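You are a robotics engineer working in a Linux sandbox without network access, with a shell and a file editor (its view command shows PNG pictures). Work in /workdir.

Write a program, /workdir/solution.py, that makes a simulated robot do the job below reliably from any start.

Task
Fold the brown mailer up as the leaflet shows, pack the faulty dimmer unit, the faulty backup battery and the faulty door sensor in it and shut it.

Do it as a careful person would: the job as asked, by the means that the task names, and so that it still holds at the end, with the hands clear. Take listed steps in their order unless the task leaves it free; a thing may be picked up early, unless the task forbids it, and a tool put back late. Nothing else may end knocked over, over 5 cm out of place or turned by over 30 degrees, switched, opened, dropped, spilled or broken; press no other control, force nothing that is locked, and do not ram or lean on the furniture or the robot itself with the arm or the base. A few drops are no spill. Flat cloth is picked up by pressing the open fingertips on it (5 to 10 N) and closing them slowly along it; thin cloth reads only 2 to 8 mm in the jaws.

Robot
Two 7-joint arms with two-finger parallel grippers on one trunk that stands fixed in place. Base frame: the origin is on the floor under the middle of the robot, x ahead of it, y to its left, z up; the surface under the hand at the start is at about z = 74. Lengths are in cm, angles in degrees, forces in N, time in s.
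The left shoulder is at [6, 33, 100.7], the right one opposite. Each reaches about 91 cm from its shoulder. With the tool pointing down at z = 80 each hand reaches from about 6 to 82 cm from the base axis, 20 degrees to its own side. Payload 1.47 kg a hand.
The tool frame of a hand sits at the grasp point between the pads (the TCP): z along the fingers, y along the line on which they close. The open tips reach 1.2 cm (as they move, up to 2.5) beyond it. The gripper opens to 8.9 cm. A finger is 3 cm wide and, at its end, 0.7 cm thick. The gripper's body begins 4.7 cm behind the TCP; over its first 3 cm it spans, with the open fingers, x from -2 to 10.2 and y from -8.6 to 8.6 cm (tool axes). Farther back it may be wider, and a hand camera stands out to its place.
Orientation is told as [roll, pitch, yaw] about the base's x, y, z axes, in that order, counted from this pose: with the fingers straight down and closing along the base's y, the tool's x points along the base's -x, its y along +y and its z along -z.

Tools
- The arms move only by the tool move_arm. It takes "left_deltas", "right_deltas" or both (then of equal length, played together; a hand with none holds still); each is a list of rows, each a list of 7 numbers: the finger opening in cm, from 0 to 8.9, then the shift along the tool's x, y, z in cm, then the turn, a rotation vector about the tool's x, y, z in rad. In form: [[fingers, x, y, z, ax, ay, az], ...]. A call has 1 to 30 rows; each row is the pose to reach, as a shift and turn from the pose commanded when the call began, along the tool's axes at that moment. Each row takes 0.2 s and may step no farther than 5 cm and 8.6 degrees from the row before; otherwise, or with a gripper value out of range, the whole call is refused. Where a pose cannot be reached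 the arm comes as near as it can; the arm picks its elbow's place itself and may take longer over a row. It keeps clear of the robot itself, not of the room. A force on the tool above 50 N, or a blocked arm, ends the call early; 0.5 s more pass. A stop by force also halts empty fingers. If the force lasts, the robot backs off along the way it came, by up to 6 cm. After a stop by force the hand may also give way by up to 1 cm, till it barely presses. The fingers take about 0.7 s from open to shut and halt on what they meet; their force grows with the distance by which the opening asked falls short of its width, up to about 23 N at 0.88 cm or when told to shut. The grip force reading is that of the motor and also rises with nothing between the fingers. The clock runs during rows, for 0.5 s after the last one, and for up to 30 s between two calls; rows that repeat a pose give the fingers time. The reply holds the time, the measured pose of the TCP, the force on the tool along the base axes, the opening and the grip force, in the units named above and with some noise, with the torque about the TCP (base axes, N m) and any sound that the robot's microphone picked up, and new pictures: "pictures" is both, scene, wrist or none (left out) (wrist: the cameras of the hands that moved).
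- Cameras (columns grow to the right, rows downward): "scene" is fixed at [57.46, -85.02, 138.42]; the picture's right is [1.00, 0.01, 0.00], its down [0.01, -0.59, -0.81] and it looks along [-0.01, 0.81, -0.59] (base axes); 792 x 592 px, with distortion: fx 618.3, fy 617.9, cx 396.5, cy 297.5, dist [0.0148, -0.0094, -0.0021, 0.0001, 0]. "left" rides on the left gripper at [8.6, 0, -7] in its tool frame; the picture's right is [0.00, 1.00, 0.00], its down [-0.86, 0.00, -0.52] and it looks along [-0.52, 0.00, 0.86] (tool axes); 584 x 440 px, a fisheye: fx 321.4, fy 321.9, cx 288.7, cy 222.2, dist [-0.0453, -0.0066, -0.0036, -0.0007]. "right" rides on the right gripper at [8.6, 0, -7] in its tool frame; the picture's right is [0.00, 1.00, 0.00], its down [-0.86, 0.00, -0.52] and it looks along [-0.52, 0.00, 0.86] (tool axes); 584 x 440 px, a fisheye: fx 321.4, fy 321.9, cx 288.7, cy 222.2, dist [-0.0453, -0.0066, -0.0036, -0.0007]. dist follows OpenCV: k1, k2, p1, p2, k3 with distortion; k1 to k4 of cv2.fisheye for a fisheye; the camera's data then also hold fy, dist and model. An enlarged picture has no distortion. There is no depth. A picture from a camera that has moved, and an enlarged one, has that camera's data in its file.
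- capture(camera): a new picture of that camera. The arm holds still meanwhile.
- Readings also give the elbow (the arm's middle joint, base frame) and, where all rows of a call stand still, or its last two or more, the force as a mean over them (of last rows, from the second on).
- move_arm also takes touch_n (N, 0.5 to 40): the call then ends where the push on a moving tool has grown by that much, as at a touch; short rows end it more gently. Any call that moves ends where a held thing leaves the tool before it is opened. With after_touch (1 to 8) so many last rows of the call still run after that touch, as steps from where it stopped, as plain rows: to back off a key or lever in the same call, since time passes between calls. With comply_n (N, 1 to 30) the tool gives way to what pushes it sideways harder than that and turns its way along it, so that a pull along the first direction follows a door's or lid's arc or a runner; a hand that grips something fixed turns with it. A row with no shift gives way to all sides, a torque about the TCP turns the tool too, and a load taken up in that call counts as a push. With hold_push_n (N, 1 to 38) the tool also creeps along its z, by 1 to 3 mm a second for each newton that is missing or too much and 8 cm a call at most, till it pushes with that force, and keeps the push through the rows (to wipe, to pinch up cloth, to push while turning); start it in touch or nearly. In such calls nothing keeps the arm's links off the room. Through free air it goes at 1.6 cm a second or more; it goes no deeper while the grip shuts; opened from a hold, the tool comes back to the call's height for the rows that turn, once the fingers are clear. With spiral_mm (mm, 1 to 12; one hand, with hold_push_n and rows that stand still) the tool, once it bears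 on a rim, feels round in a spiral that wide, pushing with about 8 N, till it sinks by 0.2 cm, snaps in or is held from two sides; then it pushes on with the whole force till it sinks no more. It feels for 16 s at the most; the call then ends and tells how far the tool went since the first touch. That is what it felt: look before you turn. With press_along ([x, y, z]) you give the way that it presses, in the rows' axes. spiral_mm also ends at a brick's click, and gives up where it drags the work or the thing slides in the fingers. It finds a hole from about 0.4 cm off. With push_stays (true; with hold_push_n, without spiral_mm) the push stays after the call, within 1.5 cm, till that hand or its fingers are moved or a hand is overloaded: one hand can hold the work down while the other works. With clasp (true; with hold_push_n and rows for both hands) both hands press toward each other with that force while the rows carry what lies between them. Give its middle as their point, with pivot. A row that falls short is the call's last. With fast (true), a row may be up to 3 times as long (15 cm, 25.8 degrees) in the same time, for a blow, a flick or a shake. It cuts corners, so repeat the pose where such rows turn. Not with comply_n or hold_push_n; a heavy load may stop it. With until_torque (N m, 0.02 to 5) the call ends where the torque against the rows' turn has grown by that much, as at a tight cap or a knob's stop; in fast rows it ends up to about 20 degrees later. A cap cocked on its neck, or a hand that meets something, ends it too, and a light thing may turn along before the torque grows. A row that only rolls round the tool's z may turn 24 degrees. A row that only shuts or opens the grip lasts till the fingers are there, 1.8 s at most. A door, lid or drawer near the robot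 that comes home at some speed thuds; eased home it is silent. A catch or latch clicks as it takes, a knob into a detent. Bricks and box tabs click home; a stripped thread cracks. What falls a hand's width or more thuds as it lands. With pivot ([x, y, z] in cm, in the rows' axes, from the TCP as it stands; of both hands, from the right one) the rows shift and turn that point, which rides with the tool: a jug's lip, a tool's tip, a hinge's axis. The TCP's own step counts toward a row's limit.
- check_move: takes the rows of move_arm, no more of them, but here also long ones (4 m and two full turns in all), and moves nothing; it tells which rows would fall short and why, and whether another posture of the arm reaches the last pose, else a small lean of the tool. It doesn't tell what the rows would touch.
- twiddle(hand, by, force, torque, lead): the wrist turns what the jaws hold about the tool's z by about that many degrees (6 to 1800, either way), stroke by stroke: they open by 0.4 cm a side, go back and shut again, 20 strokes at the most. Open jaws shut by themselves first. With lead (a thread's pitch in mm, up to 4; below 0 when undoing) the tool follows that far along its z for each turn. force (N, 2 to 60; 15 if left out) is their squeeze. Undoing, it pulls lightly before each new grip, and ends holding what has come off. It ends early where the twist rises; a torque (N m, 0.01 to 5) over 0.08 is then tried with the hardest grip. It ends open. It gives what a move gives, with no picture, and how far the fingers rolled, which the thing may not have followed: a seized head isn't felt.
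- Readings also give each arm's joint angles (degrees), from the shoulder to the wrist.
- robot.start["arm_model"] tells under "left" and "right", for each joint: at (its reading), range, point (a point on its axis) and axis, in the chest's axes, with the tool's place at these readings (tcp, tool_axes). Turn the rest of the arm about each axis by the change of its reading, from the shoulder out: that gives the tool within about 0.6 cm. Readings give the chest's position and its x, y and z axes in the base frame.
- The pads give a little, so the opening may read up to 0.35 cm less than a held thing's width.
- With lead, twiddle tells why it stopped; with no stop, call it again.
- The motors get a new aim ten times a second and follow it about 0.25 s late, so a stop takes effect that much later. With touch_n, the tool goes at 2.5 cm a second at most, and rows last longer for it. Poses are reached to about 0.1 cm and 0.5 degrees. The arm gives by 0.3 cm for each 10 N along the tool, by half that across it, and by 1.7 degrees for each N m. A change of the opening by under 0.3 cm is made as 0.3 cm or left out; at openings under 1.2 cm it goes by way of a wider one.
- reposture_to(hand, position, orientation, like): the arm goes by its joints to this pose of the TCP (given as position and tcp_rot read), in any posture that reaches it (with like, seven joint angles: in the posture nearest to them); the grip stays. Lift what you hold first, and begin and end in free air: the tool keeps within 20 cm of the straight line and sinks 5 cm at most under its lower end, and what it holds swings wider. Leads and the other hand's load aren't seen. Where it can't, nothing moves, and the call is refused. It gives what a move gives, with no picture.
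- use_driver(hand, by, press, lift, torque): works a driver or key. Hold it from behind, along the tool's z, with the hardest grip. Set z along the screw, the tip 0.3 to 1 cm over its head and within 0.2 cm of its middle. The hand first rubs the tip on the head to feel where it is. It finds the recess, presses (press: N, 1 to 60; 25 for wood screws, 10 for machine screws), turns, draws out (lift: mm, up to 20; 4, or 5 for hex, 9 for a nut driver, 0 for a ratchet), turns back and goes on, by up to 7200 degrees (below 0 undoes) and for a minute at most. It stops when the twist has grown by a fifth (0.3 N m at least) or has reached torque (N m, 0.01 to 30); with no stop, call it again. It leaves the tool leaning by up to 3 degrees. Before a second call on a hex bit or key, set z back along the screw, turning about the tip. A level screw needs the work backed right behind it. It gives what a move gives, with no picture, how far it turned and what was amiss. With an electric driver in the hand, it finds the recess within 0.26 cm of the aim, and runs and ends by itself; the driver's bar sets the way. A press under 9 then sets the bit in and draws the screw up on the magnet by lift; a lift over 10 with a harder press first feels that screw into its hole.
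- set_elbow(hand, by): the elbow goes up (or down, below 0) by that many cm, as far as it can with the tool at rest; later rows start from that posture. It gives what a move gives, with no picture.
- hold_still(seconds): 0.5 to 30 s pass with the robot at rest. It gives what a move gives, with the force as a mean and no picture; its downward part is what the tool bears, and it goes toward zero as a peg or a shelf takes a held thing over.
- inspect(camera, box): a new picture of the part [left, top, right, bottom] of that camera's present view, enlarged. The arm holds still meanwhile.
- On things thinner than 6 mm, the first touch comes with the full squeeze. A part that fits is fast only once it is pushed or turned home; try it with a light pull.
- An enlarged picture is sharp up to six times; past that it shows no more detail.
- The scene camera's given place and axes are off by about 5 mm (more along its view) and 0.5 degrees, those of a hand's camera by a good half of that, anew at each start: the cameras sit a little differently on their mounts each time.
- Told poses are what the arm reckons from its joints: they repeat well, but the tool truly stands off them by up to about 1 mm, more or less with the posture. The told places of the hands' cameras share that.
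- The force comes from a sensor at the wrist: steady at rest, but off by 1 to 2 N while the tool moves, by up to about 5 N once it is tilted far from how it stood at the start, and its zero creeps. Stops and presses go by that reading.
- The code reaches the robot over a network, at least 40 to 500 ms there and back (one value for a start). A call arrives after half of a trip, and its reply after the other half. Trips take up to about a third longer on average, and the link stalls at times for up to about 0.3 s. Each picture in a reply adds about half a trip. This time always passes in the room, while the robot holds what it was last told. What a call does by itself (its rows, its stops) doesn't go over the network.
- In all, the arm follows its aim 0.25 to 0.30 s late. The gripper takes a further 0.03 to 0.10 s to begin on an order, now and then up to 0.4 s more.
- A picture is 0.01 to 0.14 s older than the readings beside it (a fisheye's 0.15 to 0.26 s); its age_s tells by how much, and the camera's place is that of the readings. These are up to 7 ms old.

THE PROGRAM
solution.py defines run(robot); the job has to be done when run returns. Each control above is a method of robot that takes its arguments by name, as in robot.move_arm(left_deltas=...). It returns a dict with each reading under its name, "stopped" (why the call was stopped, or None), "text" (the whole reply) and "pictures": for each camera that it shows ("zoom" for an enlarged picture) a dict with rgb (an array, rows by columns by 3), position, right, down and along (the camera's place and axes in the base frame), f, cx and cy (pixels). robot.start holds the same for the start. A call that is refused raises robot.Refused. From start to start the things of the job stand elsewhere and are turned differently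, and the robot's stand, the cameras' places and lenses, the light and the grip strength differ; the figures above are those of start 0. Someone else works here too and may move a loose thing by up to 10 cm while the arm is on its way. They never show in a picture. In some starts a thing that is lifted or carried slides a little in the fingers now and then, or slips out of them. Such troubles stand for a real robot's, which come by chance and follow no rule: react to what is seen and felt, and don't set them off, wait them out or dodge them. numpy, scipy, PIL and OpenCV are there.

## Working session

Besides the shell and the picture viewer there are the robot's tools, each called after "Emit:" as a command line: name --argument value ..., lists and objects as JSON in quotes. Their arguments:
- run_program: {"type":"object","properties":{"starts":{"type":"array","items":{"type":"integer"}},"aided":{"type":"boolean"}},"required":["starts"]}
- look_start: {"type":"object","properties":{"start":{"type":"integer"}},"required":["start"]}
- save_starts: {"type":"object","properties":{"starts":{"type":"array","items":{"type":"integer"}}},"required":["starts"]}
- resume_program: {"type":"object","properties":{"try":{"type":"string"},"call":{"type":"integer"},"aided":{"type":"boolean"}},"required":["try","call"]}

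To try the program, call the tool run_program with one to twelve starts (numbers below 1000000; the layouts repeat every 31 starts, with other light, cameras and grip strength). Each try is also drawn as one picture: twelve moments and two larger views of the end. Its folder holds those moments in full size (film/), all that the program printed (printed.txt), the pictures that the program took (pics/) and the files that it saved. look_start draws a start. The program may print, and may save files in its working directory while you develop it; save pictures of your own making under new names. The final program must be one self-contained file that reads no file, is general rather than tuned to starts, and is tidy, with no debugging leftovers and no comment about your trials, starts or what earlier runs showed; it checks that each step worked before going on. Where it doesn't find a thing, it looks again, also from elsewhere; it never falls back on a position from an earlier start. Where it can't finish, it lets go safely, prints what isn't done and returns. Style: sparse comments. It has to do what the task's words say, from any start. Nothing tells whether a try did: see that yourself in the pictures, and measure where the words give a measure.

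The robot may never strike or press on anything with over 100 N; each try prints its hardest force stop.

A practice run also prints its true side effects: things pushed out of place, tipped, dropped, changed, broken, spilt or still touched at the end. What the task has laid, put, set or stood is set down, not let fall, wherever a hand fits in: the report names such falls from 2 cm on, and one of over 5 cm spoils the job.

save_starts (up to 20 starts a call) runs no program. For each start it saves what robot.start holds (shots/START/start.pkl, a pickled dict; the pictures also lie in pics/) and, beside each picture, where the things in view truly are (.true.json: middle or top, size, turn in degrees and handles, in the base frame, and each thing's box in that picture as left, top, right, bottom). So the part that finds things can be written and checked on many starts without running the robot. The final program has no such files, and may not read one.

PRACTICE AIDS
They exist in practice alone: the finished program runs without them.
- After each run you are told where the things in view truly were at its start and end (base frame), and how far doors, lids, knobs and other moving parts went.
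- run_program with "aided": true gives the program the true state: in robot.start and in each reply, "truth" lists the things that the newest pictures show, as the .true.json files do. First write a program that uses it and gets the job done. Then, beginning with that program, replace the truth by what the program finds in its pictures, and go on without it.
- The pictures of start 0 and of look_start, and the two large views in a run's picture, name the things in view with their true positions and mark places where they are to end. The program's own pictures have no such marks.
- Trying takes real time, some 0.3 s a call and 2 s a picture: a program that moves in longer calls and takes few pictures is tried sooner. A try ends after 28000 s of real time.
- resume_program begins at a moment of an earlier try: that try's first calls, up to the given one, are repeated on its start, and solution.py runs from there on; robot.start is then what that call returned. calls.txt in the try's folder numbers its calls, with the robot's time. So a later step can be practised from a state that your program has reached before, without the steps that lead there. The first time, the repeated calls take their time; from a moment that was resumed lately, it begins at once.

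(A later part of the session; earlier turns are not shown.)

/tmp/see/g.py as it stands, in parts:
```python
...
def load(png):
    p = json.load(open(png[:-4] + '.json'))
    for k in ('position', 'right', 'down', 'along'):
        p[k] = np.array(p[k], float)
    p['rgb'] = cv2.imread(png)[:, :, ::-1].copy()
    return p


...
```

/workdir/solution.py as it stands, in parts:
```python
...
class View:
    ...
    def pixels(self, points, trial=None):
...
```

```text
truly, at the start (base frame, cm): brown mailer middle [62.2, 4.4, 74.1], turned 177.0 degrees; faulty dimmer unit middle [47.9, 37.2, 74.9], turned 123.0 degrees; brown mailer inside top [62.2, 4.0, 74.3], turned 177.0 degrees; faulty backup battery middle [60.1, 29.2, 74.8], turned -73.0 degrees; faulty door sensor middle [47.8, -24.8, 74.8], turned 70.0 degrees; brown mailer right front ear middle [51.8, 13.8, 74.1], turned to -0.0 degrees (shut 90.0, open 0.0); brown mailer front wall middle [62.7, 13.4, 74.1], turned to 0.0 degrees (shut 90.0, open 0.0); brown mailer right lid wing middle [50.9, -13.0, 74.1], turned to 0.0 degrees (shut 90.0, open 0.0); brown mailer right back ear middle [50.9, -4.0, 74.1], turned to 0.0 degrees (shut 90.0, open 0.0); brown mailer right inner wall middle [41.8, 5.4, 74.1], turned to 0.0 degrees (shut 90.0, open 0.0); brown mailer right wall top middle [45.8, 5.2, 74.1], turned to 0.0 degrees (shut 90.0, open 0.0); brown mailer right outer wall middle [49.7, 5.0, 74.1], turned to -0.0 degrees (shut 90.0, open 0.0); brown mailer lid middle [61.3, -13.6, 74.1], turned to -0.0 degrees (shut 90.0, open 0.0); brown mailer back wall middle [61.8, -4.7, 74.1], turned to -0.0 degrees (shut 90.0, open 0.0); brown mailer left front ear middle [73.6, 12.7, 74.1], turned to -0.0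 degrees (shut 90.0, open 0.0); brown mailer tuck flap middle [60.8, -22.1, 74.1], turned to -0.0 degrees (shut 90.0, open 0.0)
truly, at the end (base frame, cm): brown mailer right wall top middle [53.1, -22.6, 81.5], turned to 82.6 degrees (shut 90.0, open 0.0); brown mailer left wall top middle [53.1, -5.6, 81.5], turned to 81.6 degrees (shut 90.0, open 0.0); brown mailer right outer wall middle [53.1, -22.9, 77.8], turned to 89.7 degrees (shut 90.0, open 0.0); brown mailer left outer wall middle [53.1, -5.2, 77.8], turned to 89.7 degrees (shut 90.0, open 0.0); brown mailer right inner wall middle [53.1, -22.2, 77.9], turned to 96.8 degrees (shut 90.0, open 0.0); brown mailer left inner wall middle [53.1, -5.9, 78.0], turned to 97.8 degrees (shut 90.0, open 0.0); brown mailer lid middle [53.1, -14.1, 81.2], turned to 91.5 degrees (shut 90.0, open 0.0); brown mailer front wall middle [47.7, -14.1, 77.8], turned to 89.3 degrees (shut 90.0, open 0.0)
truly, parts that move: brown mailer right front ear turns from 90 (shut) to 0 (open) degrees: -0 at the start, -0 to 159.8 on the way, 89.5 at the end; brown mailer front wall turns from 90 (shut) to 0 (open) degrees: 0 at the start, -3.5 to 89.8 on the way, 89.3 at the end; brown mailer right lid wing turns from 90 (shut) to 0 (open) degrees: 0 at the start, -1.3 to 162.4 on the way, 93.3 at the end; brown mailer right back ear turns from 90 (shut) to 0 (open) degrees: 0 at the start, -76.2 to 162.2 on the way, 89.5 at the end; brown mailer right inner wall turns from 90 (shut) to 0 (open) degrees: 0 at the start, 0 to 108.1 on the way, 96.8 at the end; brown mailer right wall top turns from 90 (shut) to 0 (open) degrees: 0 at the start, 0 to 98.3 on the way, 82.6 at the end; brown mailer right outer wall turns from 90 (shut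) to 0 (open) degrees: -0 at the start, -2 to 90.4 on the way, 89.7 at the end; brown mailer lid turns from 90 (shut) to 0 (open) degrees: -0 at the start, -0.3 to 91.5 on the way, 91.5 at the end

start 410: the program ran to its end; ended at 907 s after 523 calls; force stops 0; side effects: none; picture: runs/053_start410/film.png
truly, at the start (base frame, cm): brown mailer middle [69.8, 0.1, 74.1], turned 61.0 degrees; faulty dimmer unit middle [63.0, 37.4, 74.9], turned 4.0 degrees; brown mailer inside top [69.4, 0.3, 74.3], turned 61.0 degrees; faulty backup battery middle [70.8, 26.1, 74.8], turned -73.0 degrees; faulty door sensor middle [59.9, -30.4, 74.8], turned 107.0 degrees; brown mailer tuck flap middle [46.5, 12.8, 74.1], turned to -0.0 degrees (shut 90.0, open 0.0); brown mailer lid middle [54.0, 8.7, 74.1], turned to -0.0 degrees (shut 90.0, open 0.0); brown mailer right lid wing middle [59.1, 17.8, 74.1], turned to 0.0 degrees (shut 90.0, open 0.0); brown mailer left lid wing middle [49.1, -0.4, 74.1], turned to 0.0 degrees (shut 90.0, open 0.0); brown mailer back wall middle [61.8, 4.4, 74.1], turned to -0.0 degrees (shut 90.0, open 0.0); brown mailer left back ear middle [56.7, -5.2, 74.1], turned to 0.0 degrees (shut 90.0, open 0.0); brown mailer right back ear middle [67.2, 13.9, 74.1], turned to 0.0 degrees (shut 90.0, open 0.0); brown mailer left inner wall middle [59.9, -17.8, 74.1], turned to 0.0 degrees (shut 90.0, open 0.0); brown mailer left wall top middle [61.8, -14.4, 74.1], turned to 0.0 degrees (shut 90.0, open 0.0); brown mailer left outer wall middle [63.7, -10.9, 74.1], turned to -0.0 degrees (shut 90.0, open 0.0)
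truly, at the end (base frame, cm): brown mailer left wall top middle [59.1, -5.4, 81.5], turned to 81.5 degrees (shut 90.0, open 0.0); brown mailer right wall top middle [59.1, -22.4, 81.5], turned to 81.8 degrees (shut 90.0, open 0.0); brown mailer left outer wall middle [59.1, -5.0, 77.8], turned to 89.7 degrees (shut 90.0, open 0.0); brown mailer right outer wall middle [59.1, -22.7, 77.8], turned to 89.7 degrees (shut 90.0, open 0.0); brown mailer left inner wall middle [59.1, -5.8, 78.0], turned to 97.8 degrees (shut 90.0, open 0.0); brown mailer right inner wall middle [59.1, -22.0, 78.0], turned to 97.5 degrees (shut 90.0, open 0.0); brown mailer lid middle [59.1, -13.9, 81.2], turned to 91.5 degrees (shut 90.0, open 0.0); brown mailer front wall middle [53.6, -13.9, 77.8], turned to 89.3 degrees (shut 90.0, open 0.0); brown mailer back wall middle [64.4, -13.9, 77.8], turned to 91.0 degrees (shut 90.0, open 0.0)
truly, parts that move: brown mailer tuck flap turns from 90 (shut) to 0 (open) degrees: -0 at the start, -0.6 to 114.6 on the way, 88.2 at the end; brown mailer lid turns from 90 (shut) to 0 (open) degrees: -0 at the start, -0.4 to 91.5 on the way, 91.5 at the end; brown mailer right lid wing turns from 90 (shut) to 0 (open) degrees: 0 at the start, 0 to 163.1 on the way, 93 at the end; brown mailer left lid wing turns from 90 (shut) to 0 (open) degrees: 0 at the start, 0 to 163.2 on the way, 95.7 at the end; brown mailer back wall turns from 90 (shut) to 0 (open) degrees: -0 at the start, -0.9 to 161.6 on the way, 91 at the end; brown mailer left back ear turns from 90 (shut) to 0 (open) degrees: 0 at the start, -75.1 to 151.3 on the way, 89.5 at the end; brown mailer right back ear turns from 90 (shut) to 0 (open) degrees: 0 at the start, -75.1 to 153.8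 on the way, 89.5 at the end; brown mailer left inner wall turns from 90 (shut) to 0 (open) degrees: 0 at the start, 0 to 109.1 on the way, 97.8 at the end

start 421: the program ran to its end; ended at 844 s after 465 calls; force stops 0; side effects: none; picture: runs/053_start421/film.png
truly, at the start (base frame, cm): brown mailer middle [59.4, -4.6, 74.1], turned -141.0 degrees; faulty dimmer unit middle [59.6, 34.0, 74.9], turned -149.0 degrees; brown mailer inside top [59.7, -4.9, 74.3], turned -141.0 degrees; faulty backup battery middle [61.8, 22.2, 74.8], turned 78.0 degrees; faulty door sensor middle [53.8, -32.6, 74.8], turned -61.0 degrees; brown mailer left front ear middle [62.4, 9.2, 74.1], turned to -0.0 degrees (shut 90.0, open 0.0); brown mailer right inner wall middle [43.5, -17.3, 74.1], turned to 0.0 degrees (shut 90.0, open 0.0); brown mailer right wall top middle [46.5, -14.8, 74.1], turned to 0.0 degrees (shut 90.0, open 0.0); brown mailer right outer wall middle [49.7, -12.3, 74.1], turned to -0.0 degrees (shut 90.0, open 0.0); brown mailer right front ear middle [45.4, -4.4, 74.1], turned to -0.0 degrees (shut 90.0, open 0.0); brown mailer right back ear middle [56.5, -18.3, 74.1], turned to 0.0 degrees (shut 90.0, open 0.0); brown mailer front wall middle [53.8, 2.5, 74.1], turned to 0.0 degrees (shut 90.0, open 0.0); brown mailer left inner wall middle [75.4, 8.2, 74.1], turned to 0.0 degrees (shut 90.0, open 0.0); brown mailer left wall top middle [72.3, 5.7, 74.1], turned to 0.0 degrees (shut 90.0, open 0.0); brown mailer right lid wing middle [62.4, -25.0, 74.1], turned to 0.0 degrees (shut 90.0, open 0.0); brown mailer left outer wall middle [69.2, 3.2, 74.1], turned to -0.0 degrees (shut 90.0, open 0.0)
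truly, at the end (base frame, cm): brown mailer middle [55.1, -14.0, 74.1], turned -90.0 degrees; brown mailer right wall top middle [55.1, -22.5, 81.5], turned to 81.5 degrees (shut 90.0, open 0.0); brown mailer left wall top middle [55.1, -5.4, 81.5], turned to 81.6 degrees (shut 90.0, open 0.0); brown mailer right outer wall middle [55.1, -22.8, 77.8], turned to 89.7 degrees (shut 90.0, open 0.0); brown mailer left outer wall middle [55.1, -5.1, 77.8], turned to 89.7 degrees (shut 90.0, open 0.0); brown mailer right inner wall middle [55.1, -22.1, 78.0], turned to 97.9 degrees (shut 90.0, open 0.0); brown mailer left inner wall middle [55.1, -5.8, 78.0], turned to 97.8 degrees (shut 90.0, open 0.0); brown mailer right lid wing middle [55.4, -21.5, 78.5], turned to 93.9 degrees (shut 90.0, open 0.0); brown mailer lid middle [55.2, -14.0, 81.2], turned to 91.5 degrees (shut 90.0, open 0.0); brown mailer front wall middle [49.7, -14.0, 77.8], turned to 89.3 degrees (shut 90.0, open 0.0); brown mailer tuck flap middle [50.0, -14.0, 77.7], turned to 88.2 degrees (shut 90.0, open 0.0); brown mailer back wall middle [60.5, -14.0, 77.8], turned to 91.0 degrees (shut 90.0, open 0.0)
truly, parts that move: brown mailer left front ear turns from 90 (shut) to 0 (open) degrees: -0 at the start, -0 to 160.8 on the way, 89.5 at the end; brown mailer right inner wall turns from 90 (shut) to 0 (open) degrees: 0 at the start, 0 to 109 on the way, 97.9 at the end; brown mailer right wall top turns from 90 (shut) to 0 (open) degrees: 0 at the start, 0 to 98.2 on the way, 81.5 at the end; brown mailer right outer wall turns from 90 (shut) to 0 (open) degrees: -0 at the start, -2.3 to 90.3 on the way, 89.7 at the end; brown mailer right front ear turns from 90 (shut) to 0 (open) degrees: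 -0 at the start, -0 to 165.3 on the way, 89.5 at the end; brown mailer right back ear turns from 90 (shut) to 0 (open) degrees: 0 at the start, -75.7 to 158.2 on the way, 89.5 at the end; brown mailer front wall turns from 90 (shut) to 0 (open) degrees: 0 at the start, -4 to 90 on the way, 89.3 at the end; brown mailer left inner wall turns from 90 (shut) to 0 (open) degrees: 0 at the start, 0 to 110.6 on the way, 97.8 at the end

start 416: the program ran to its end; ended at 794 s after 472 calls; force stops 0; side effects: none; picture: runs/053_start416/film.png
truly, at the start (base frame, cm): brown mailer middle [52.3, 3.9, 74.1], turned -90.0 degrees; faulty dimmer unit middle [59.7, 32.6, 74.9], turned -98.0 degrees; brown mailer inside top [52.7, 3.9, 74.3], turned -90.0 degrees; faulty backup battery middle [68.5, 33.3, 74.8], turned 136.0 degrees; faulty door sensor middle [63.1, -23.9, 74.8], turned -87.0 degrees; brown mailer left inner wall middle [52.4, 24.3, 74.1], turned to 0.0 degrees (shut 90.0, open 0.0); brown mailer left wall top middle [52.4, 20.4, 74.1], turned to 0.0 degrees (shut 90.0, open 0.0); brown mailer left front ear middle [43.5, 14.8, 74.1], turned to -0.0 degrees (shut 90.0, open 0.0); brown mailer left outer wall middle [52.4, 16.4, 74.1], turned to -0.0 degrees (shut 90.0, open 0.0); brown mailer left back ear middle [61.3, 14.7, 74.1], turned to 0.0 degrees (shut 90.0, open 0.0); brown mailer front wall middle [43.3, 3.9, 74.1], turned to -0.0 degrees (shut 90.0, open 0.0); brown mailer right front ear middle [43.3, -6.9, 74.1], turned to -0.0 degrees (shut 90.0, open 0.0); brown mailer back wall middle [61.4, 3.8, 74.1], turned to -0.0 degrees (shut 90.0, open 0.0); brown mailer left lid wing middle [70.3, 14.2, 74.1], turned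 to 0.0 degrees (shut 90.0, open 0.0); brown mailer right wall top middle [52.2, -12.6, 74.1], turned to 0.0 degrees (shut 90.0, open 0.0); brown mailer right outer wall middle [52.2, -8.6, 74.1], turned to -0.0 degrees (shut 90.0, open 0.0)
truly, at the end (base frame, cm): brown mailer left wall top middle [55.4, -5.4, 81.5], turned to 81.4 degrees (shut 90.0, open 0.0); brown mailer right wall top middle [55.2, -22.5, 81.5], turned to 81.6 degrees (shut 90.0, open 0.0); brown mailer left outer wall middle [55.4, -5.1, 77.8], turned to 89.7 degrees (shut 90.0, open 0.0); brown mailer right outer wall middle [55.2, -22.8, 77.8], turned to 89.7 degrees (shut 90.0, open 0.0); brown mailer left inner wall middle [55.4, -5.8, 78.0], turned to 98.0 degrees (shut 90.0, open 0.0); brown mailer right inner wall middle [55.2, -22.1, 78.0], turned to 97.8 degrees (shut 90.0, open 0.0); brown mailer lid middle [55.3, -14.0, 81.2], turned to 91.5 degrees (shut 90.0, open 0.0); brown mailer front wall middle [49.8, -13.9, 77.8], turned to 89.3 degrees (shut 90.0, open 0.0)
truly, parts that move: brown mailer left inner wall turns from 90 (shut) to 0 (open) degrees: 0 at the start, 0 to 108.5 on the way, 98 at the end; brown mailer left wall top turns from 90 (shut) to 0 (open) degrees: 0 at the start, -1.1 to 98.3 on the way, 81.4 at the end; brown mailer left front ear turns from 90 (shut) to 0 (open) degrees: -0 at the start, -0 to 157.3 on the way, 89.5 at the end; brown mailer left outer wall turns from 90 (shut) to 0 (open) degrees: -0 at the start, -0.3 to 90.3 on the way, 89.7 at the end; brown mailer left back ear turns from 90 (shut) to 0 (open) degrees: 0 at the start, -74 to 150.7 on the way, 89.5 at the end; brown mailer front wall turns from 90 (shut) to 0 (open) degrees: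 -0 at the start, -3.9 to 90.3 on the way, 89.3 at the end; brown mailer right front ear turns from 90 (shut) to 0 (open) degrees: -0 at the start, -0 to 164.1 on the way, 89.5 at the end; brown mailer back wall turns from 90 (shut) to 0 (open) degrees: -0 at the start, -1 to 161.3 on the way, 91 at the end

start 409: the program ran to its end; ended at 820 s after 461 calls; force stops 0; side effects: none; picture: runs/053_start409/film.png
truly, at the start (base frame, cm): brown mailer middle [58.3, -11.1, 74.1], turned -113.0 degrees; faulty dimmer unit middle [57.2, 30.1, 74.9], turned 152.0 degrees; brown mailer inside top [58.7, -11.3, 74.3], turned -113.0 degrees; faulty backup battery middle [67.7, 19.1, 74.8], turned 98.0 degrees; faulty door sensor middle [54.2, -42.9, 74.8], turned 46.0 degrees; brown mailer right outer wall middle [53.4, -22.6, 74.1], turned to -0.0 degrees (shut 90.0, open 0.0); brown mailer right wall top middle [51.8, -26.3, 74.1], turned to 0.0 degrees (shut 90.0, open 0.0); brown mailer right inner wall middle [50.3, -29.9, 74.1], turned to 0.0 degrees (shut 90.0, open 0.0); brown mailer right back ear middle [62.2, -24.6, 74.1], turned to 0.0 degrees (shut 90.0, open 0.0); brown mailer right front ear middle [45.8, -17.6, 74.1], turned to -0.0 degrees (shut 90.0, open 0.0); brown mailer back wall middle [66.7, -14.7, 74.1], turned to -0.0 degrees (shut 90.0, open 0.0); brown mailer front wall middle [50.0, -7.6, 74.1], turned to 0.0 degrees (shut 90.0, open 0.0); brown mailer right lid wing middle [70.6, -27.7, 74.1], turned to 0.0 degrees (shut 90.0, open 0.0); brown mailer lid middle [74.8, -18.2, 74.1], turned to -0.0 degrees (shut 90.0, open 0.0); brown mailer left outer wall middle [63.3, 0.4, 74.1], turned to -0.0 degrees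 (shut 90.0, open 0.0); brown mailer left back ear middle [70.8, -4.6, 74.1], turned to 0.0 degrees (shut 90.0, open 0.0)
truly, at the end (base frame, cm): brown mailer right wall top middle [52.9, -22.5, 81.5], turned to 82.2 degrees (shut 90.0, open 0.0); brown mailer left wall top middle [53.0, -5.5, 81.5], turned to 81.8 degrees (shut 90.0, open 0.0); brown mailer right outer wall middle [52.9, -22.8, 77.8], turned to 89.7 degrees (shut 90.0, open 0.0); brown mailer left outer wall middle [53.0, -5.1, 77.8], turned to 89.7 degrees (shut 90.0, open 0.0); brown mailer right inner wall middle [52.9, -22.1, 78.0], turned to 97.2 degrees (shut 90.0, open 0.0); brown mailer left inner wall middle [53.0, -5.8, 78.0], turned to 97.6 degrees (shut 90.0, open 0.0); brown mailer left lid wing middle [53.2, -6.5, 78.5], turned to 95.5 degrees (shut 90.0, open 0.0); brown mailer lid middle [53.0, -14.0, 81.2], turned to 91.5 degrees (shut 90.0, open 0.0); brown mailer front wall middle [47.5, -14.0, 77.8], turned to 89.3 degrees (shut 90.0, open 0.0); brown mailer back wall middle [58.3, -14.0, 77.8], turned to 91.0 degrees (shut 90.0, open 0.0)
truly, parts that move: brown mailer right outer wall turns from 90 (shut) to 0 (open) degrees: -0 at the start, -2 to 90.3 on the way, 89.7 at the end; brown mailer right wall top turns from 90 (shut) to 0 (open) degrees: 0 at the start, 0 to 98.2 on the way, 82.2 at the end; brown mailer right inner wall turns from 90 (shut) to 0 (open) degrees: 0 at the start, 0 to 100.6 on the way, 97.2 at the end; brown mailer right back ear turns from 90 (shut) to 0 (open) degrees: 0 at the start, -76.9 to 155.3 on the way, 89.5 at the end; brown mailer right front ear turns from 90 (shut) to 0 (open) degrees: -0 at the start, -0 to 164.1 on the way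, 89.5 at the end; brown mailer back wall turns from 90 (shut) to 0 (open) degrees: -0 at the start, -0.9 to 162.1 on the way, 91 at the end; brown mailer front wall turns from 90 (shut) to 0 (open) degrees: 0 at the start, -3.6 to 89.8 on the way, 89.3 at the end; brown mailer right lid wing turns from 90 (shut) to 0 (open) degrees: 0 at the start, 0 to 162.1 on the way, 94.1 at the end

start 411: the program ran to its end; ended at 935 s after 500 calls; force stops 0; side effects: none; picture: runs/053_start411/film.png
truly, at the start (base frame, cm): brown mailer middle [49.4, -9.7, 74.1], turned -100.0 degrees; faulty dimmer unit middle [51.0, 23.3, 74.9], turned 93.0 degrees; brown mailer inside top [49.8, -9.8, 74.3], turned -100.0 degrees; faulty backup battery middle [70.7, 13.6, 74.8], turned -121.0 degrees; faulty door sensor middle [47.9, -39.6, 74.8], turned 31.0 degrees; brown mailer left front ear middle [42.5, 2.6, 74.1], turned to -0.0 degrees (shut 90.0, open 0.0); brown mailer left wall top middle [52.3, 6.5, 74.1], turned to 0.0 degrees (shut 90.0, open 0.0); brown mailer left inner wall middle [52.9, 10.4, 74.1], turned to 0.0 degrees (shut 90.0, open 0.0); brown mailer left outer wall middle [51.6, 2.6, 74.1], turned to -0.0 degrees (shut 90.0, open 0.0); brown mailer left back ear middle [60.0, -0.5, 74.1], turned to 0.0 degrees (shut 90.0, open 0.0); brown mailer front wall middle [40.5, -8.1, 74.1], turned to -0.0 degrees (shut 90.0, open 0.0); brown mailer right inner wall middle [45.8, -29.8, 74.1], turned to 0.0 degrees (shut 90.0, open 0.0); brown mailer right wall top middle [46.5, -25.9, 74.1], turned to 0.0 degrees (shut 90.0, open 0.0); brown mailer back wall middle [58.3, -11.3, 74.1], turned to -0.0 degrees (shut 90.0, open 0.0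); brown mailer right outer wall middle [47.2, -22.0, 74.1], turned to -0.0 degrees (shut 90.0, open 0.0); brown mailer right front ear middle [38.7, -18.9, 74.1], turned to -0.0 degrees (shut 90.0, open 0.0)
truly, at the end (base frame, cm): brown mailer left wall top middle [52.9, -5.3, 81.5], turned to 81.1 degrees (shut 90.0, open 0.0); brown mailer right wall top middle [52.8, -22.4, 81.5], turned to 81.4 degrees (shut 90.0, open 0.0); brown mailer left outer wall middle [52.9, -5.0, 77.8], turned to 89.7 degrees (shut 90.0, open 0.0); brown mailer right outer wall middle [52.8, -22.7, 77.8], turned to 89.7 degrees (shut 90.0, open 0.0); brown mailer left inner wall middle [52.9, -5.7, 78.0], turned to 98.2 degrees (shut 90.0, open 0.0); brown mailer right inner wall middle [52.8, -22.0, 78.0], turned to 98.0 degrees (shut 90.0, open 0.0); brown mailer lid middle [52.9, -13.9, 81.2], turned to 91.5 degrees (shut 90.0, open 0.0); brown mailer front wall middle [47.4, -13.8, 77.8], turned to 89.3 degrees (shut 90.0, open 0.0); brown mailer back wall middle [58.2, -13.9, 77.8], turned to 91.0 degrees (shut 90.0, open 0.0)
truly, parts that move: brown mailer left front ear turns from 90 (shut) to 0 (open) degrees: -0 at the start, -0 to 162.3 on the way, 89.5 at the end; brown mailer left wall top turns from 90 (shut) to 0 (open) degrees: 0 at the start, -1 to 98.2 on the way, 81.1 at the end; brown mailer left inner wall turns from 90 (shut) to 0 (open) degrees: 0 at the start, 0 to 110.5 on the way, 98.2 at the end; brown mailer left outer wall turns from 90 (shut) to 0 (open) degrees: -0 at the start, -0.3 to 90.3 on the way, 89.7 at the end; brown mailer left back ear turns from 90 (shut) to 0 (open) degrees: 0 at the start, -76.6 to 150.2 on the way, 89.5 at the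 end; brown mailer front wall turns from 90 (shut) to 0 (open) degrees: -0 at the start, -3.7 to 89.9 on the way, 89.3 at the end; brown mailer right inner wall turns from 90 (shut) to 0 (open) degrees: 0 at the start, 0 to 108.8 on the way, 98 at the end; brown mailer right wall top turns from 90 (shut) to 0 (open) degrees: 0 at the start, 0 to 98.1 on the way, 81.4 at the end
```

```bash
cd /workdir; mkdir -p dev/v053; cp dev/*.py solution.py dev/v053/; for d in runs/053_start*; do echo "$d: printed=$(wc -c < $d/printed.txt) $(head -c 300 $d/printed.txt)"; done; ls runs/053_start410 runs/053_start410/film; ls runs/053_start410/pics | wc -l; head -5 runs/053_start410/calls.txt | cut -c1-250; cat dev/mont.py; md5sum solution.py
```

```text
runs/053_start400: printed=0 
runs/053_start401: printed=0 
runs/053_start402: printed=0 
runs/053_start405: printed=0 
runs/053_start409: printed=0 
runs/053_start410: printed=0 
runs/053_start411: printed=0 
runs/053_start416: printed=0 
runs/053_start419: printed=0 
runs/053_start421: printed=0 
runs/053_start429: printed=0 
runs/053_start430: printed=0 
runs/053_start410:
calls.txt
film
film.png
pics
printed.txt
solution.py

runs/053_start410/film:
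00_0s.png
01_61s.png
02_126s.png
03_204s.png
04_325s.png
05_403s.png
06_488s.png
07_603s.png
08_724s.png
09_792s.png
10_857s.png
11_907s.png
284
1 2.1 s reposture_to
2 4.2 s reposture_to
3 5.4 s move_arm
4 6.5 s hold_still
5 6.6 s capture
import sys,glob
from PIL import Image, ImageDraw
def mont(fs,out,cols=2,w=792):
    ims=[Image.open(f).convert('RGB') for f in fs]
    h=int(w*0.75); rows=(len(ims)+cols-1)//cols
    W=Image.new('RGB',(cols*w,rows*h))
    for i,(f,im) in enumerate(zip(fs,ims)):
        im=im.resize((w,int(im.height*w/im.width)),Image.LANCZOS); ImageDraw.Draw(im).text((4,4),f.split('/')[-1],fill=(255,255,0))
        W.paste(im,((i%cols)*w,(i//cols)*h))
    W.save(out)
if __name__=='__main__':
    cols=int(sys.argv[1]); w=int(sys.argv[2]); mont(sys.argv[3:],'/workdir/v/m.png',cols,w)
21ced3d8729a53e45ca6a50ff054f0d3  solution.py
```

View /workdir/runs/053_start410/film.png

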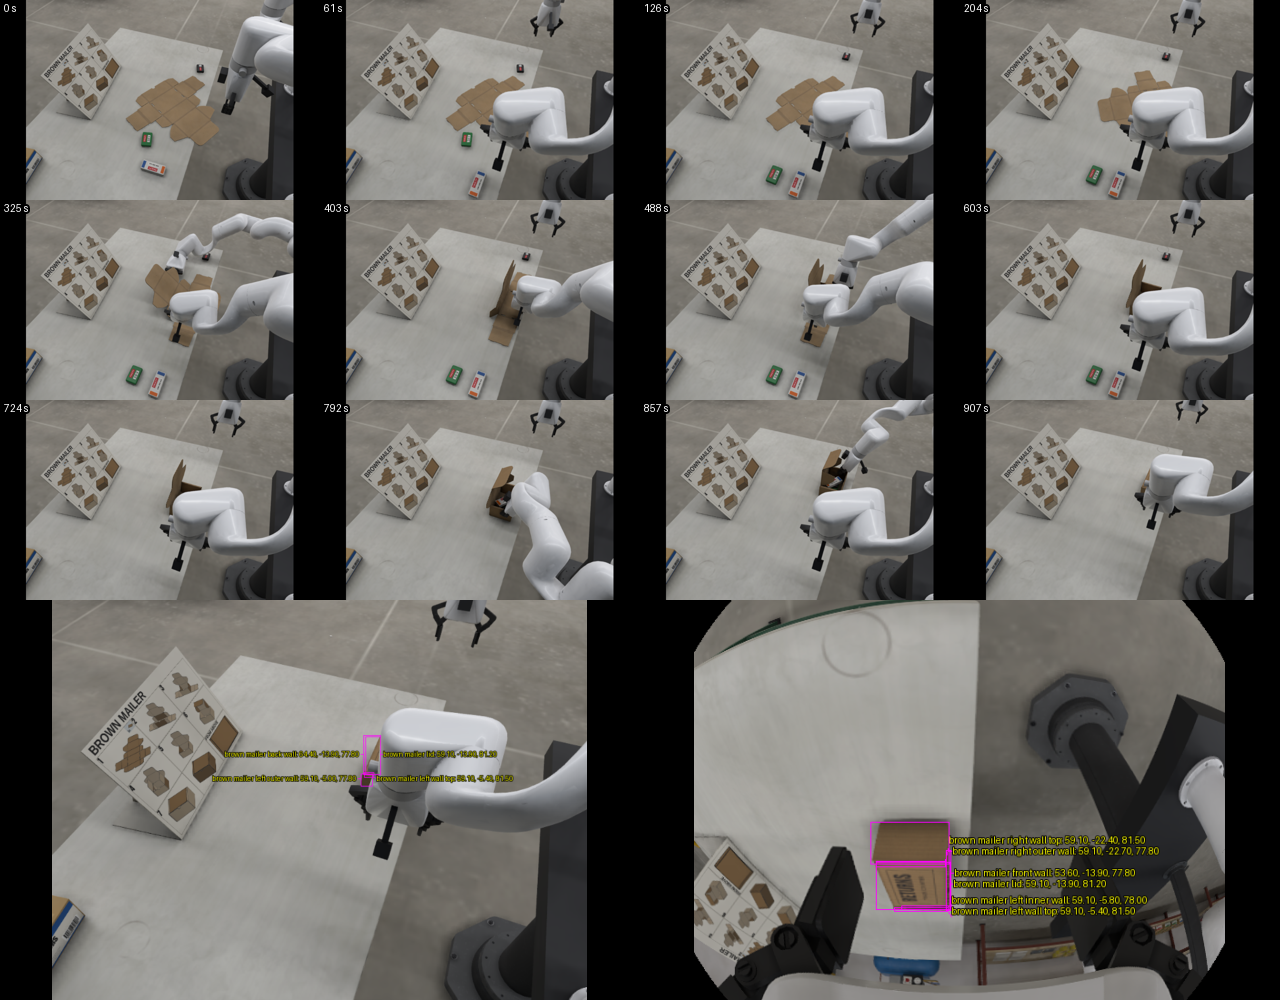

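```bash
cd /workdir; cut -d' ' -f4- runs/053_start4*/calls.txt | sort | uniq -c | sort -rn | head -12; ls runs/053_start410/pics | tail -12; cat runs/053_start410/pics/$(ls runs/053_start410/pics | grep json | tail -1) | head -30 | tr -d '\n ' ; echo
python3 - <<'E'
import glob, json, numpy as np, sys
sys.path.insert(0,'dev')
from PIL import Image, ImageDraw
ims=[]
for d in sorted(glob.glob('runs/053_start*')):
    over=[]
    for f in sorted(glob.glob(d+'/pics/*.json')):
        if 'scene' in f: continue
        j=json.load(open(f)); p=j['position']
        if abs(p[1])<11 and p[2]>88 and j['along'][2]<-0.6 and int(f.split('/')[-1][:3])>60: over.append((f,np.round(p,0).tolist()))
    print(d,[(f.split('/')[-1][:-5],p) for f,p in over][-6:])
E
```

```text
   2760 move_arm
   1517 capture
    721 hold_still
    654 reposture_to
542_scene.json
542_scene.png
543_left.json
543_left.png
544_right.json
544_right.png
558_scene.json
558_scene.png
559_left.json
559_left.png
560_right.json
560_right.png
{"position":[51.98,-58.14,103.49],"right":[-1.0,-0.0007,-0.0014],"down":[-0.0014,0.6927,0.7212],"along":[0.0005,0.7212,-0.6927],"f":321.4,"cx":288.7,"cy":222.2,"fy":321.9,"dist":[-0.0453,-0.0066,-0.0036,-0.0007],"model":"fisheye","age_s":0.221}
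runs/053_start400 [('071_left', [52.0, -4.0, 94.0]), ('334_left', [43.0, -1.0, 92.0]), ('358_right', [43.0, -1.0, 92.0]), ('388_right', [43.0, -1.0, 92.0]), ('414_left', [46.0, -9.0, 91.0])]
runs/053_start401 [('076_right', [68.0, -10.0, 94.0]), ('337_left', [43.0, 0.0, 92.0]), ('363_right', [43.0, 0.0, 92.0]), ('389_left', [46.0, -8.0, 91.0])]
runs/053_start402 [('094_left', [56.0, 4.0, 94.0]), ('352_left', [43.0, -1.0, 92.0]), ('378_right', [43.0, -1.0, 92.0]), ('404_left', [46.0, -9.0, 91.0])]
runs/053_start405 [('095_right', [65.0, -6.0, 94.0]), ('352_left', [43.0, 0.0, 92.0]), ('378_right', [43.0, 0.0, 92.0]), ('404_left', [46.0, -8.0, 91.0])]
runs/053_start409 [('070_left', [64.0, -3.0, 94.0]), ('347_left', [43.0, 0.0, 92.0]), ('373_right', [43.0, -0.0, 92.0]), ('400_left', [46.0, -8.0, 91.0])]
runs/053_start410 [('136_right', [67.0, -9.0, 94.0]), ('413_left', [49.0, 0.0, 92.0]), ('439_right', [49.0, 0.0, 92.0]), ('465_left', [52.0, -8.0, 91.0])]
runs/053_start411 [('065_left', [66.0, 6.0, 91.0]), ('090_left', [52.0, -0.0, 95.0]), ('349_left', [43.0, -0.0, 92.0]), ('372_right', [43.0, -1.0, 92.0]), ('403_right', [43.0, -0.0, 92.0]), ('440_left', [46.0, -8.0, 91.0])]
runs/053_start416 [('090_right', [68.0, -6.0, 94.0]), ('350_left', [46.0, -1.0, 92.0]), ('376_right', [46.0, -1.0, 92.0]), ('411_left', [49.0, -9.0, 91.0])]
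runs/053_start419 [('091_left', [72.0, 3.0, 94.0]), ('350_left', [43.0, -0.0, 92.0]), ('376_right', [43.0, -1.0, 92.0]), ('402_left', [46.0, -8.0, 91.0])]
runs/053_start421 [('093_left', [68.0, 1.0, 94.0]), ('351_left', [45.0, -1.0, 92.0]), ('377_right', [45.0, -1.0, 92.0]), ('403_left', [48.0, -9.0, 91.0])]
runs/053_start429 [('093_left', [58.0, 3.0, 94.0]), ('351_left', [43.0, 0.0, 92.0]), ('377_right', [43.0, 0.0, 92.0]), ('403_left', [46.0, -8.0, 91.0])]
runs/053_start430 [('067_left', [65.0, 3.0, 92.0]), ('093_left', [55.0, -5.0, 94.0]), ('352_left', [43.0, 0.0, 92.0]), ('378_right', [43.0, -0.0, 92.0]), ('404_left', [46.0, -8.0, 91.0])]
```

```bash
cd /workdir; python3 - <<'E'
import glob, json, numpy as np
from PIL import Image, ImageDraw
S={}; exec(open('solution.py').read(),S)
def crop(f, X, r):
    j=json.load(open(f)); im=Image.open(f[:-4]+'png').convert('RGB'); j['rgb']=np.array(im)
    u,v=S['View']('c',j,{}).pixels(np.array([X]))[0]
    k=j['f']*r/np.linalg.norm(np.array(X)-j['position'])
    c=im.crop((int(u-k),int(v-k),int(u+k),int(v+k))).resize((250,250),Image.LANCZOS)
    ImageDraw.Draw(c).text((3,3),f.split('/')[1][4:]+' '+f.split('/')[-1][:-5],fill=(255,255,0)); return c
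X={400:54,401:54,402:54,405:54,409:54,410:60,411:54,416:56,419:54,421:56,429:54,430:54}
rows=[]
for d in sorted(glob.glob('runs/053_start*')):
    n=int(d[-3:]); over=[]
    fs=[f for f in sorted(glob.glob(d+'/pics/*.json')) if 'scene' not in f]
    for f in fs:
        j=json.load(open(f)); p=j['position']
        if abs(p[1])<11 and p[2]>88 and j['along'][2]<-0.6 and int(f.split('/')[-1][:3])>300: over.append(f)
    r=[crop(f,[X[n],0,77],9) for f in over]
    r+=[Image.new('RGB',(250,250))]*(4-len(r))
    r+=[crop(f,[X[n]-1,-14,79],13) for f in fs[-2:]]
    rows.append(r)
for k,name in enumerate(('a','b','c')):
    W=Image.new('RGB',(1500,1000))
    for i,r in enumerate(rows[4*k:4*k+4]):
        for c,im in enumerate(r): W.paste(im,(250*c,250*i))
    W.save(f'v/in_{name}.png')
E
```

```text
(no output)
```

View /workdir/v/in_a.png

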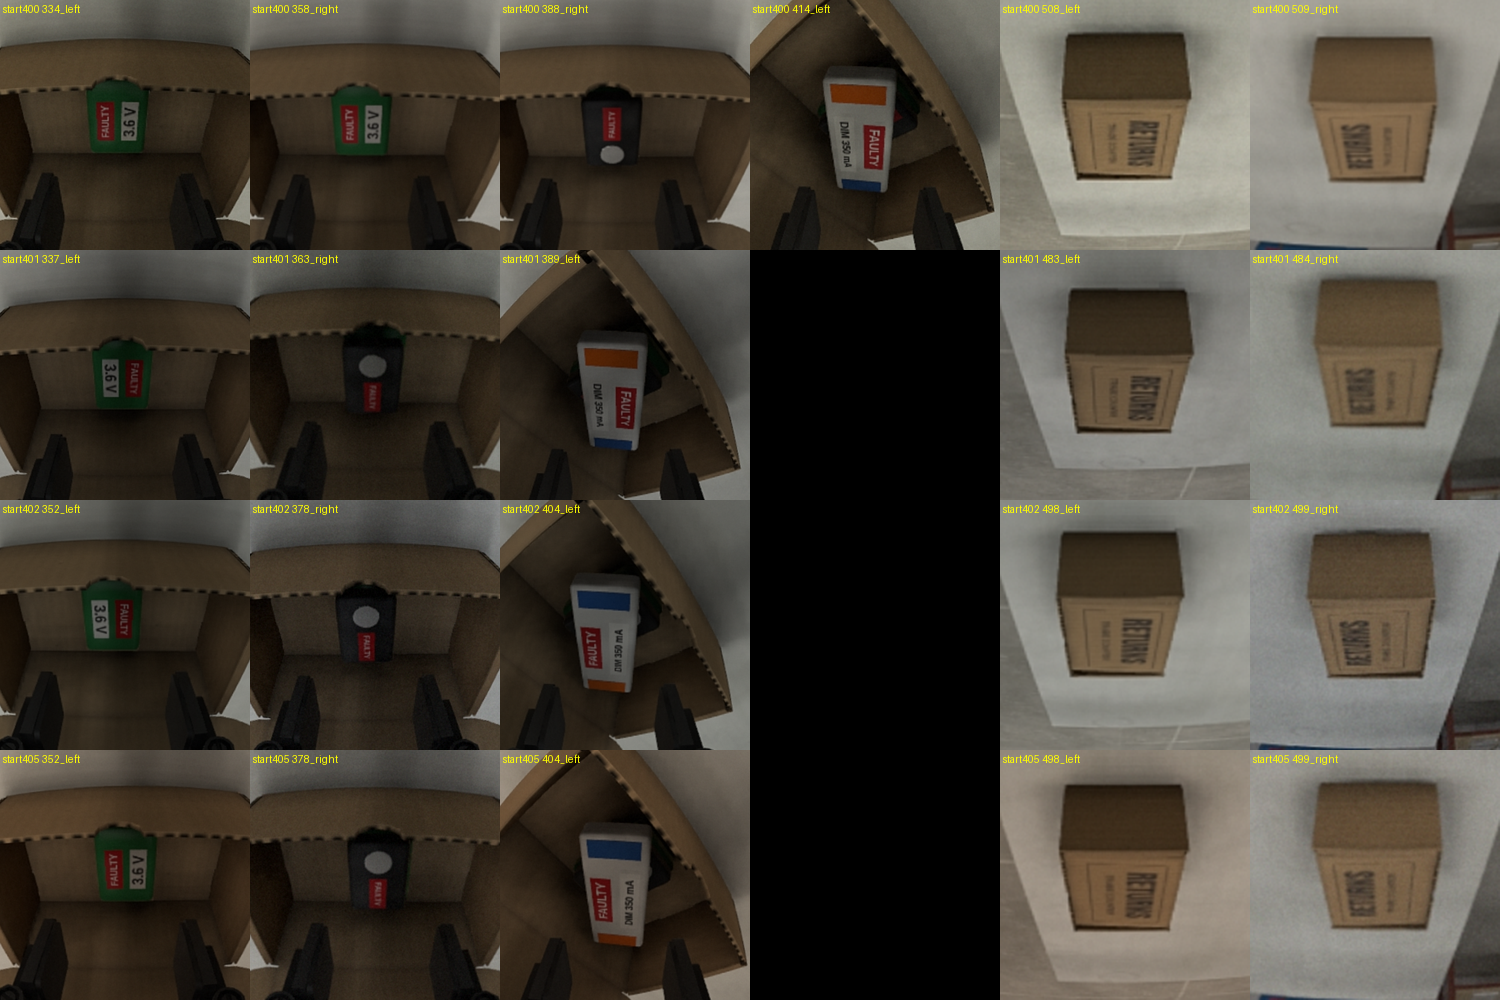

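View /workdir/v/in_b.png

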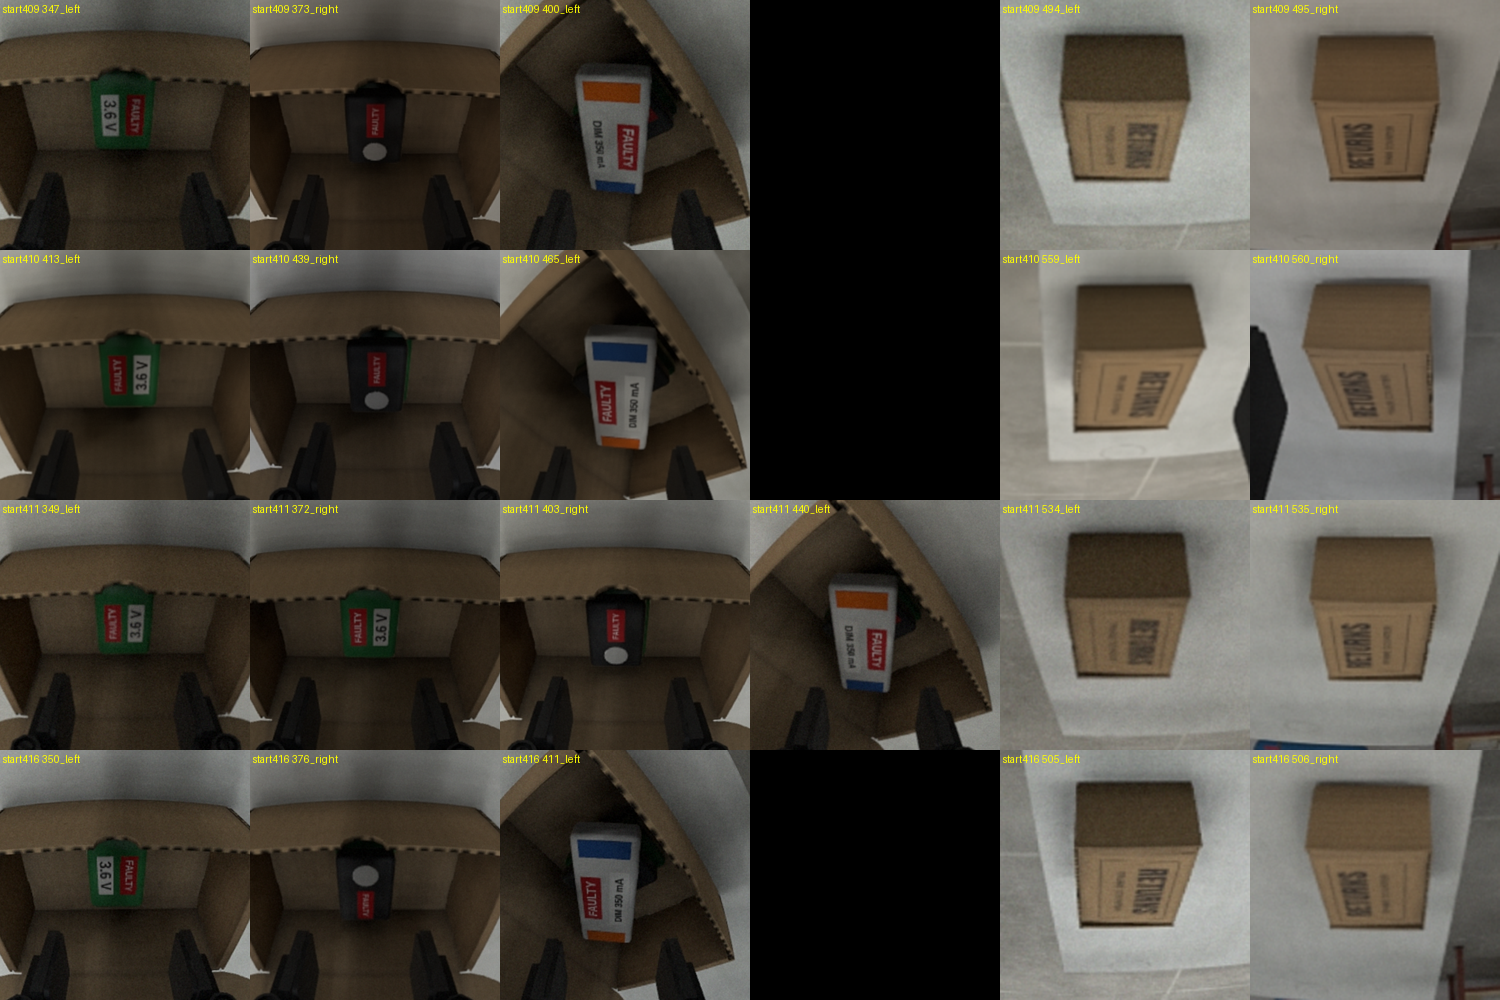

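View /workdir/v/in_c.png

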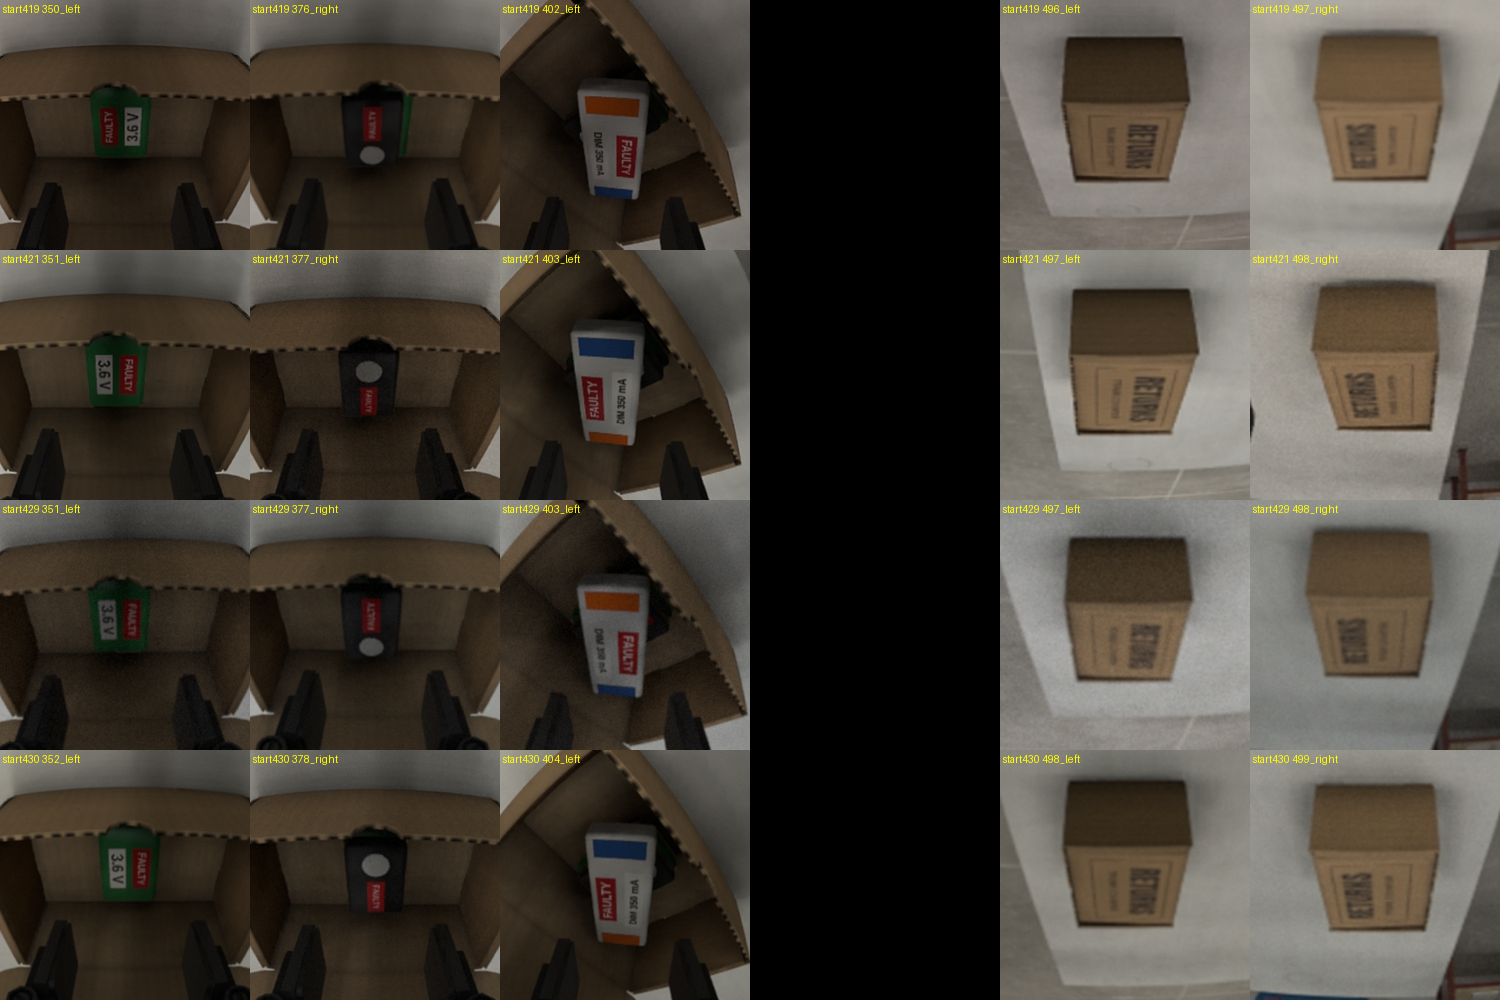

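```bash
cd /workdir; l(){ ls runs/053_start$1/pics/*.png | awk -F/ -v a=$2 -v b=$3 -v c=$4 '{n=substr($NF,1,3)+0; if(n>=a&&n<=b&&index($NF,c))print}'; }
python3 dev/mont.py 5 310 $(l 400 345 380 right | head -5) $(l 411 360 396 right | head -5) $(l 411 412 436 left | head -5) $(l 416 385 408 left | head -5); for s in "400 345 380 right" "411 360 396 right" "411 412 436 left" "416 385 408 left"; do l $s | xargs -n1 basename | tr '\n' ' '; echo; done
```

```text
346_right.png 358_right.png 365_right.png 369_right.png 374_right.png 
361_right.png 372_right.png 380_right.png 384_right.png 389_right.png 
415_left.png 421_left.png 426_left.png 433_left.png 
388_left.png 393_left.png 397_left.png 404_left.png 
```

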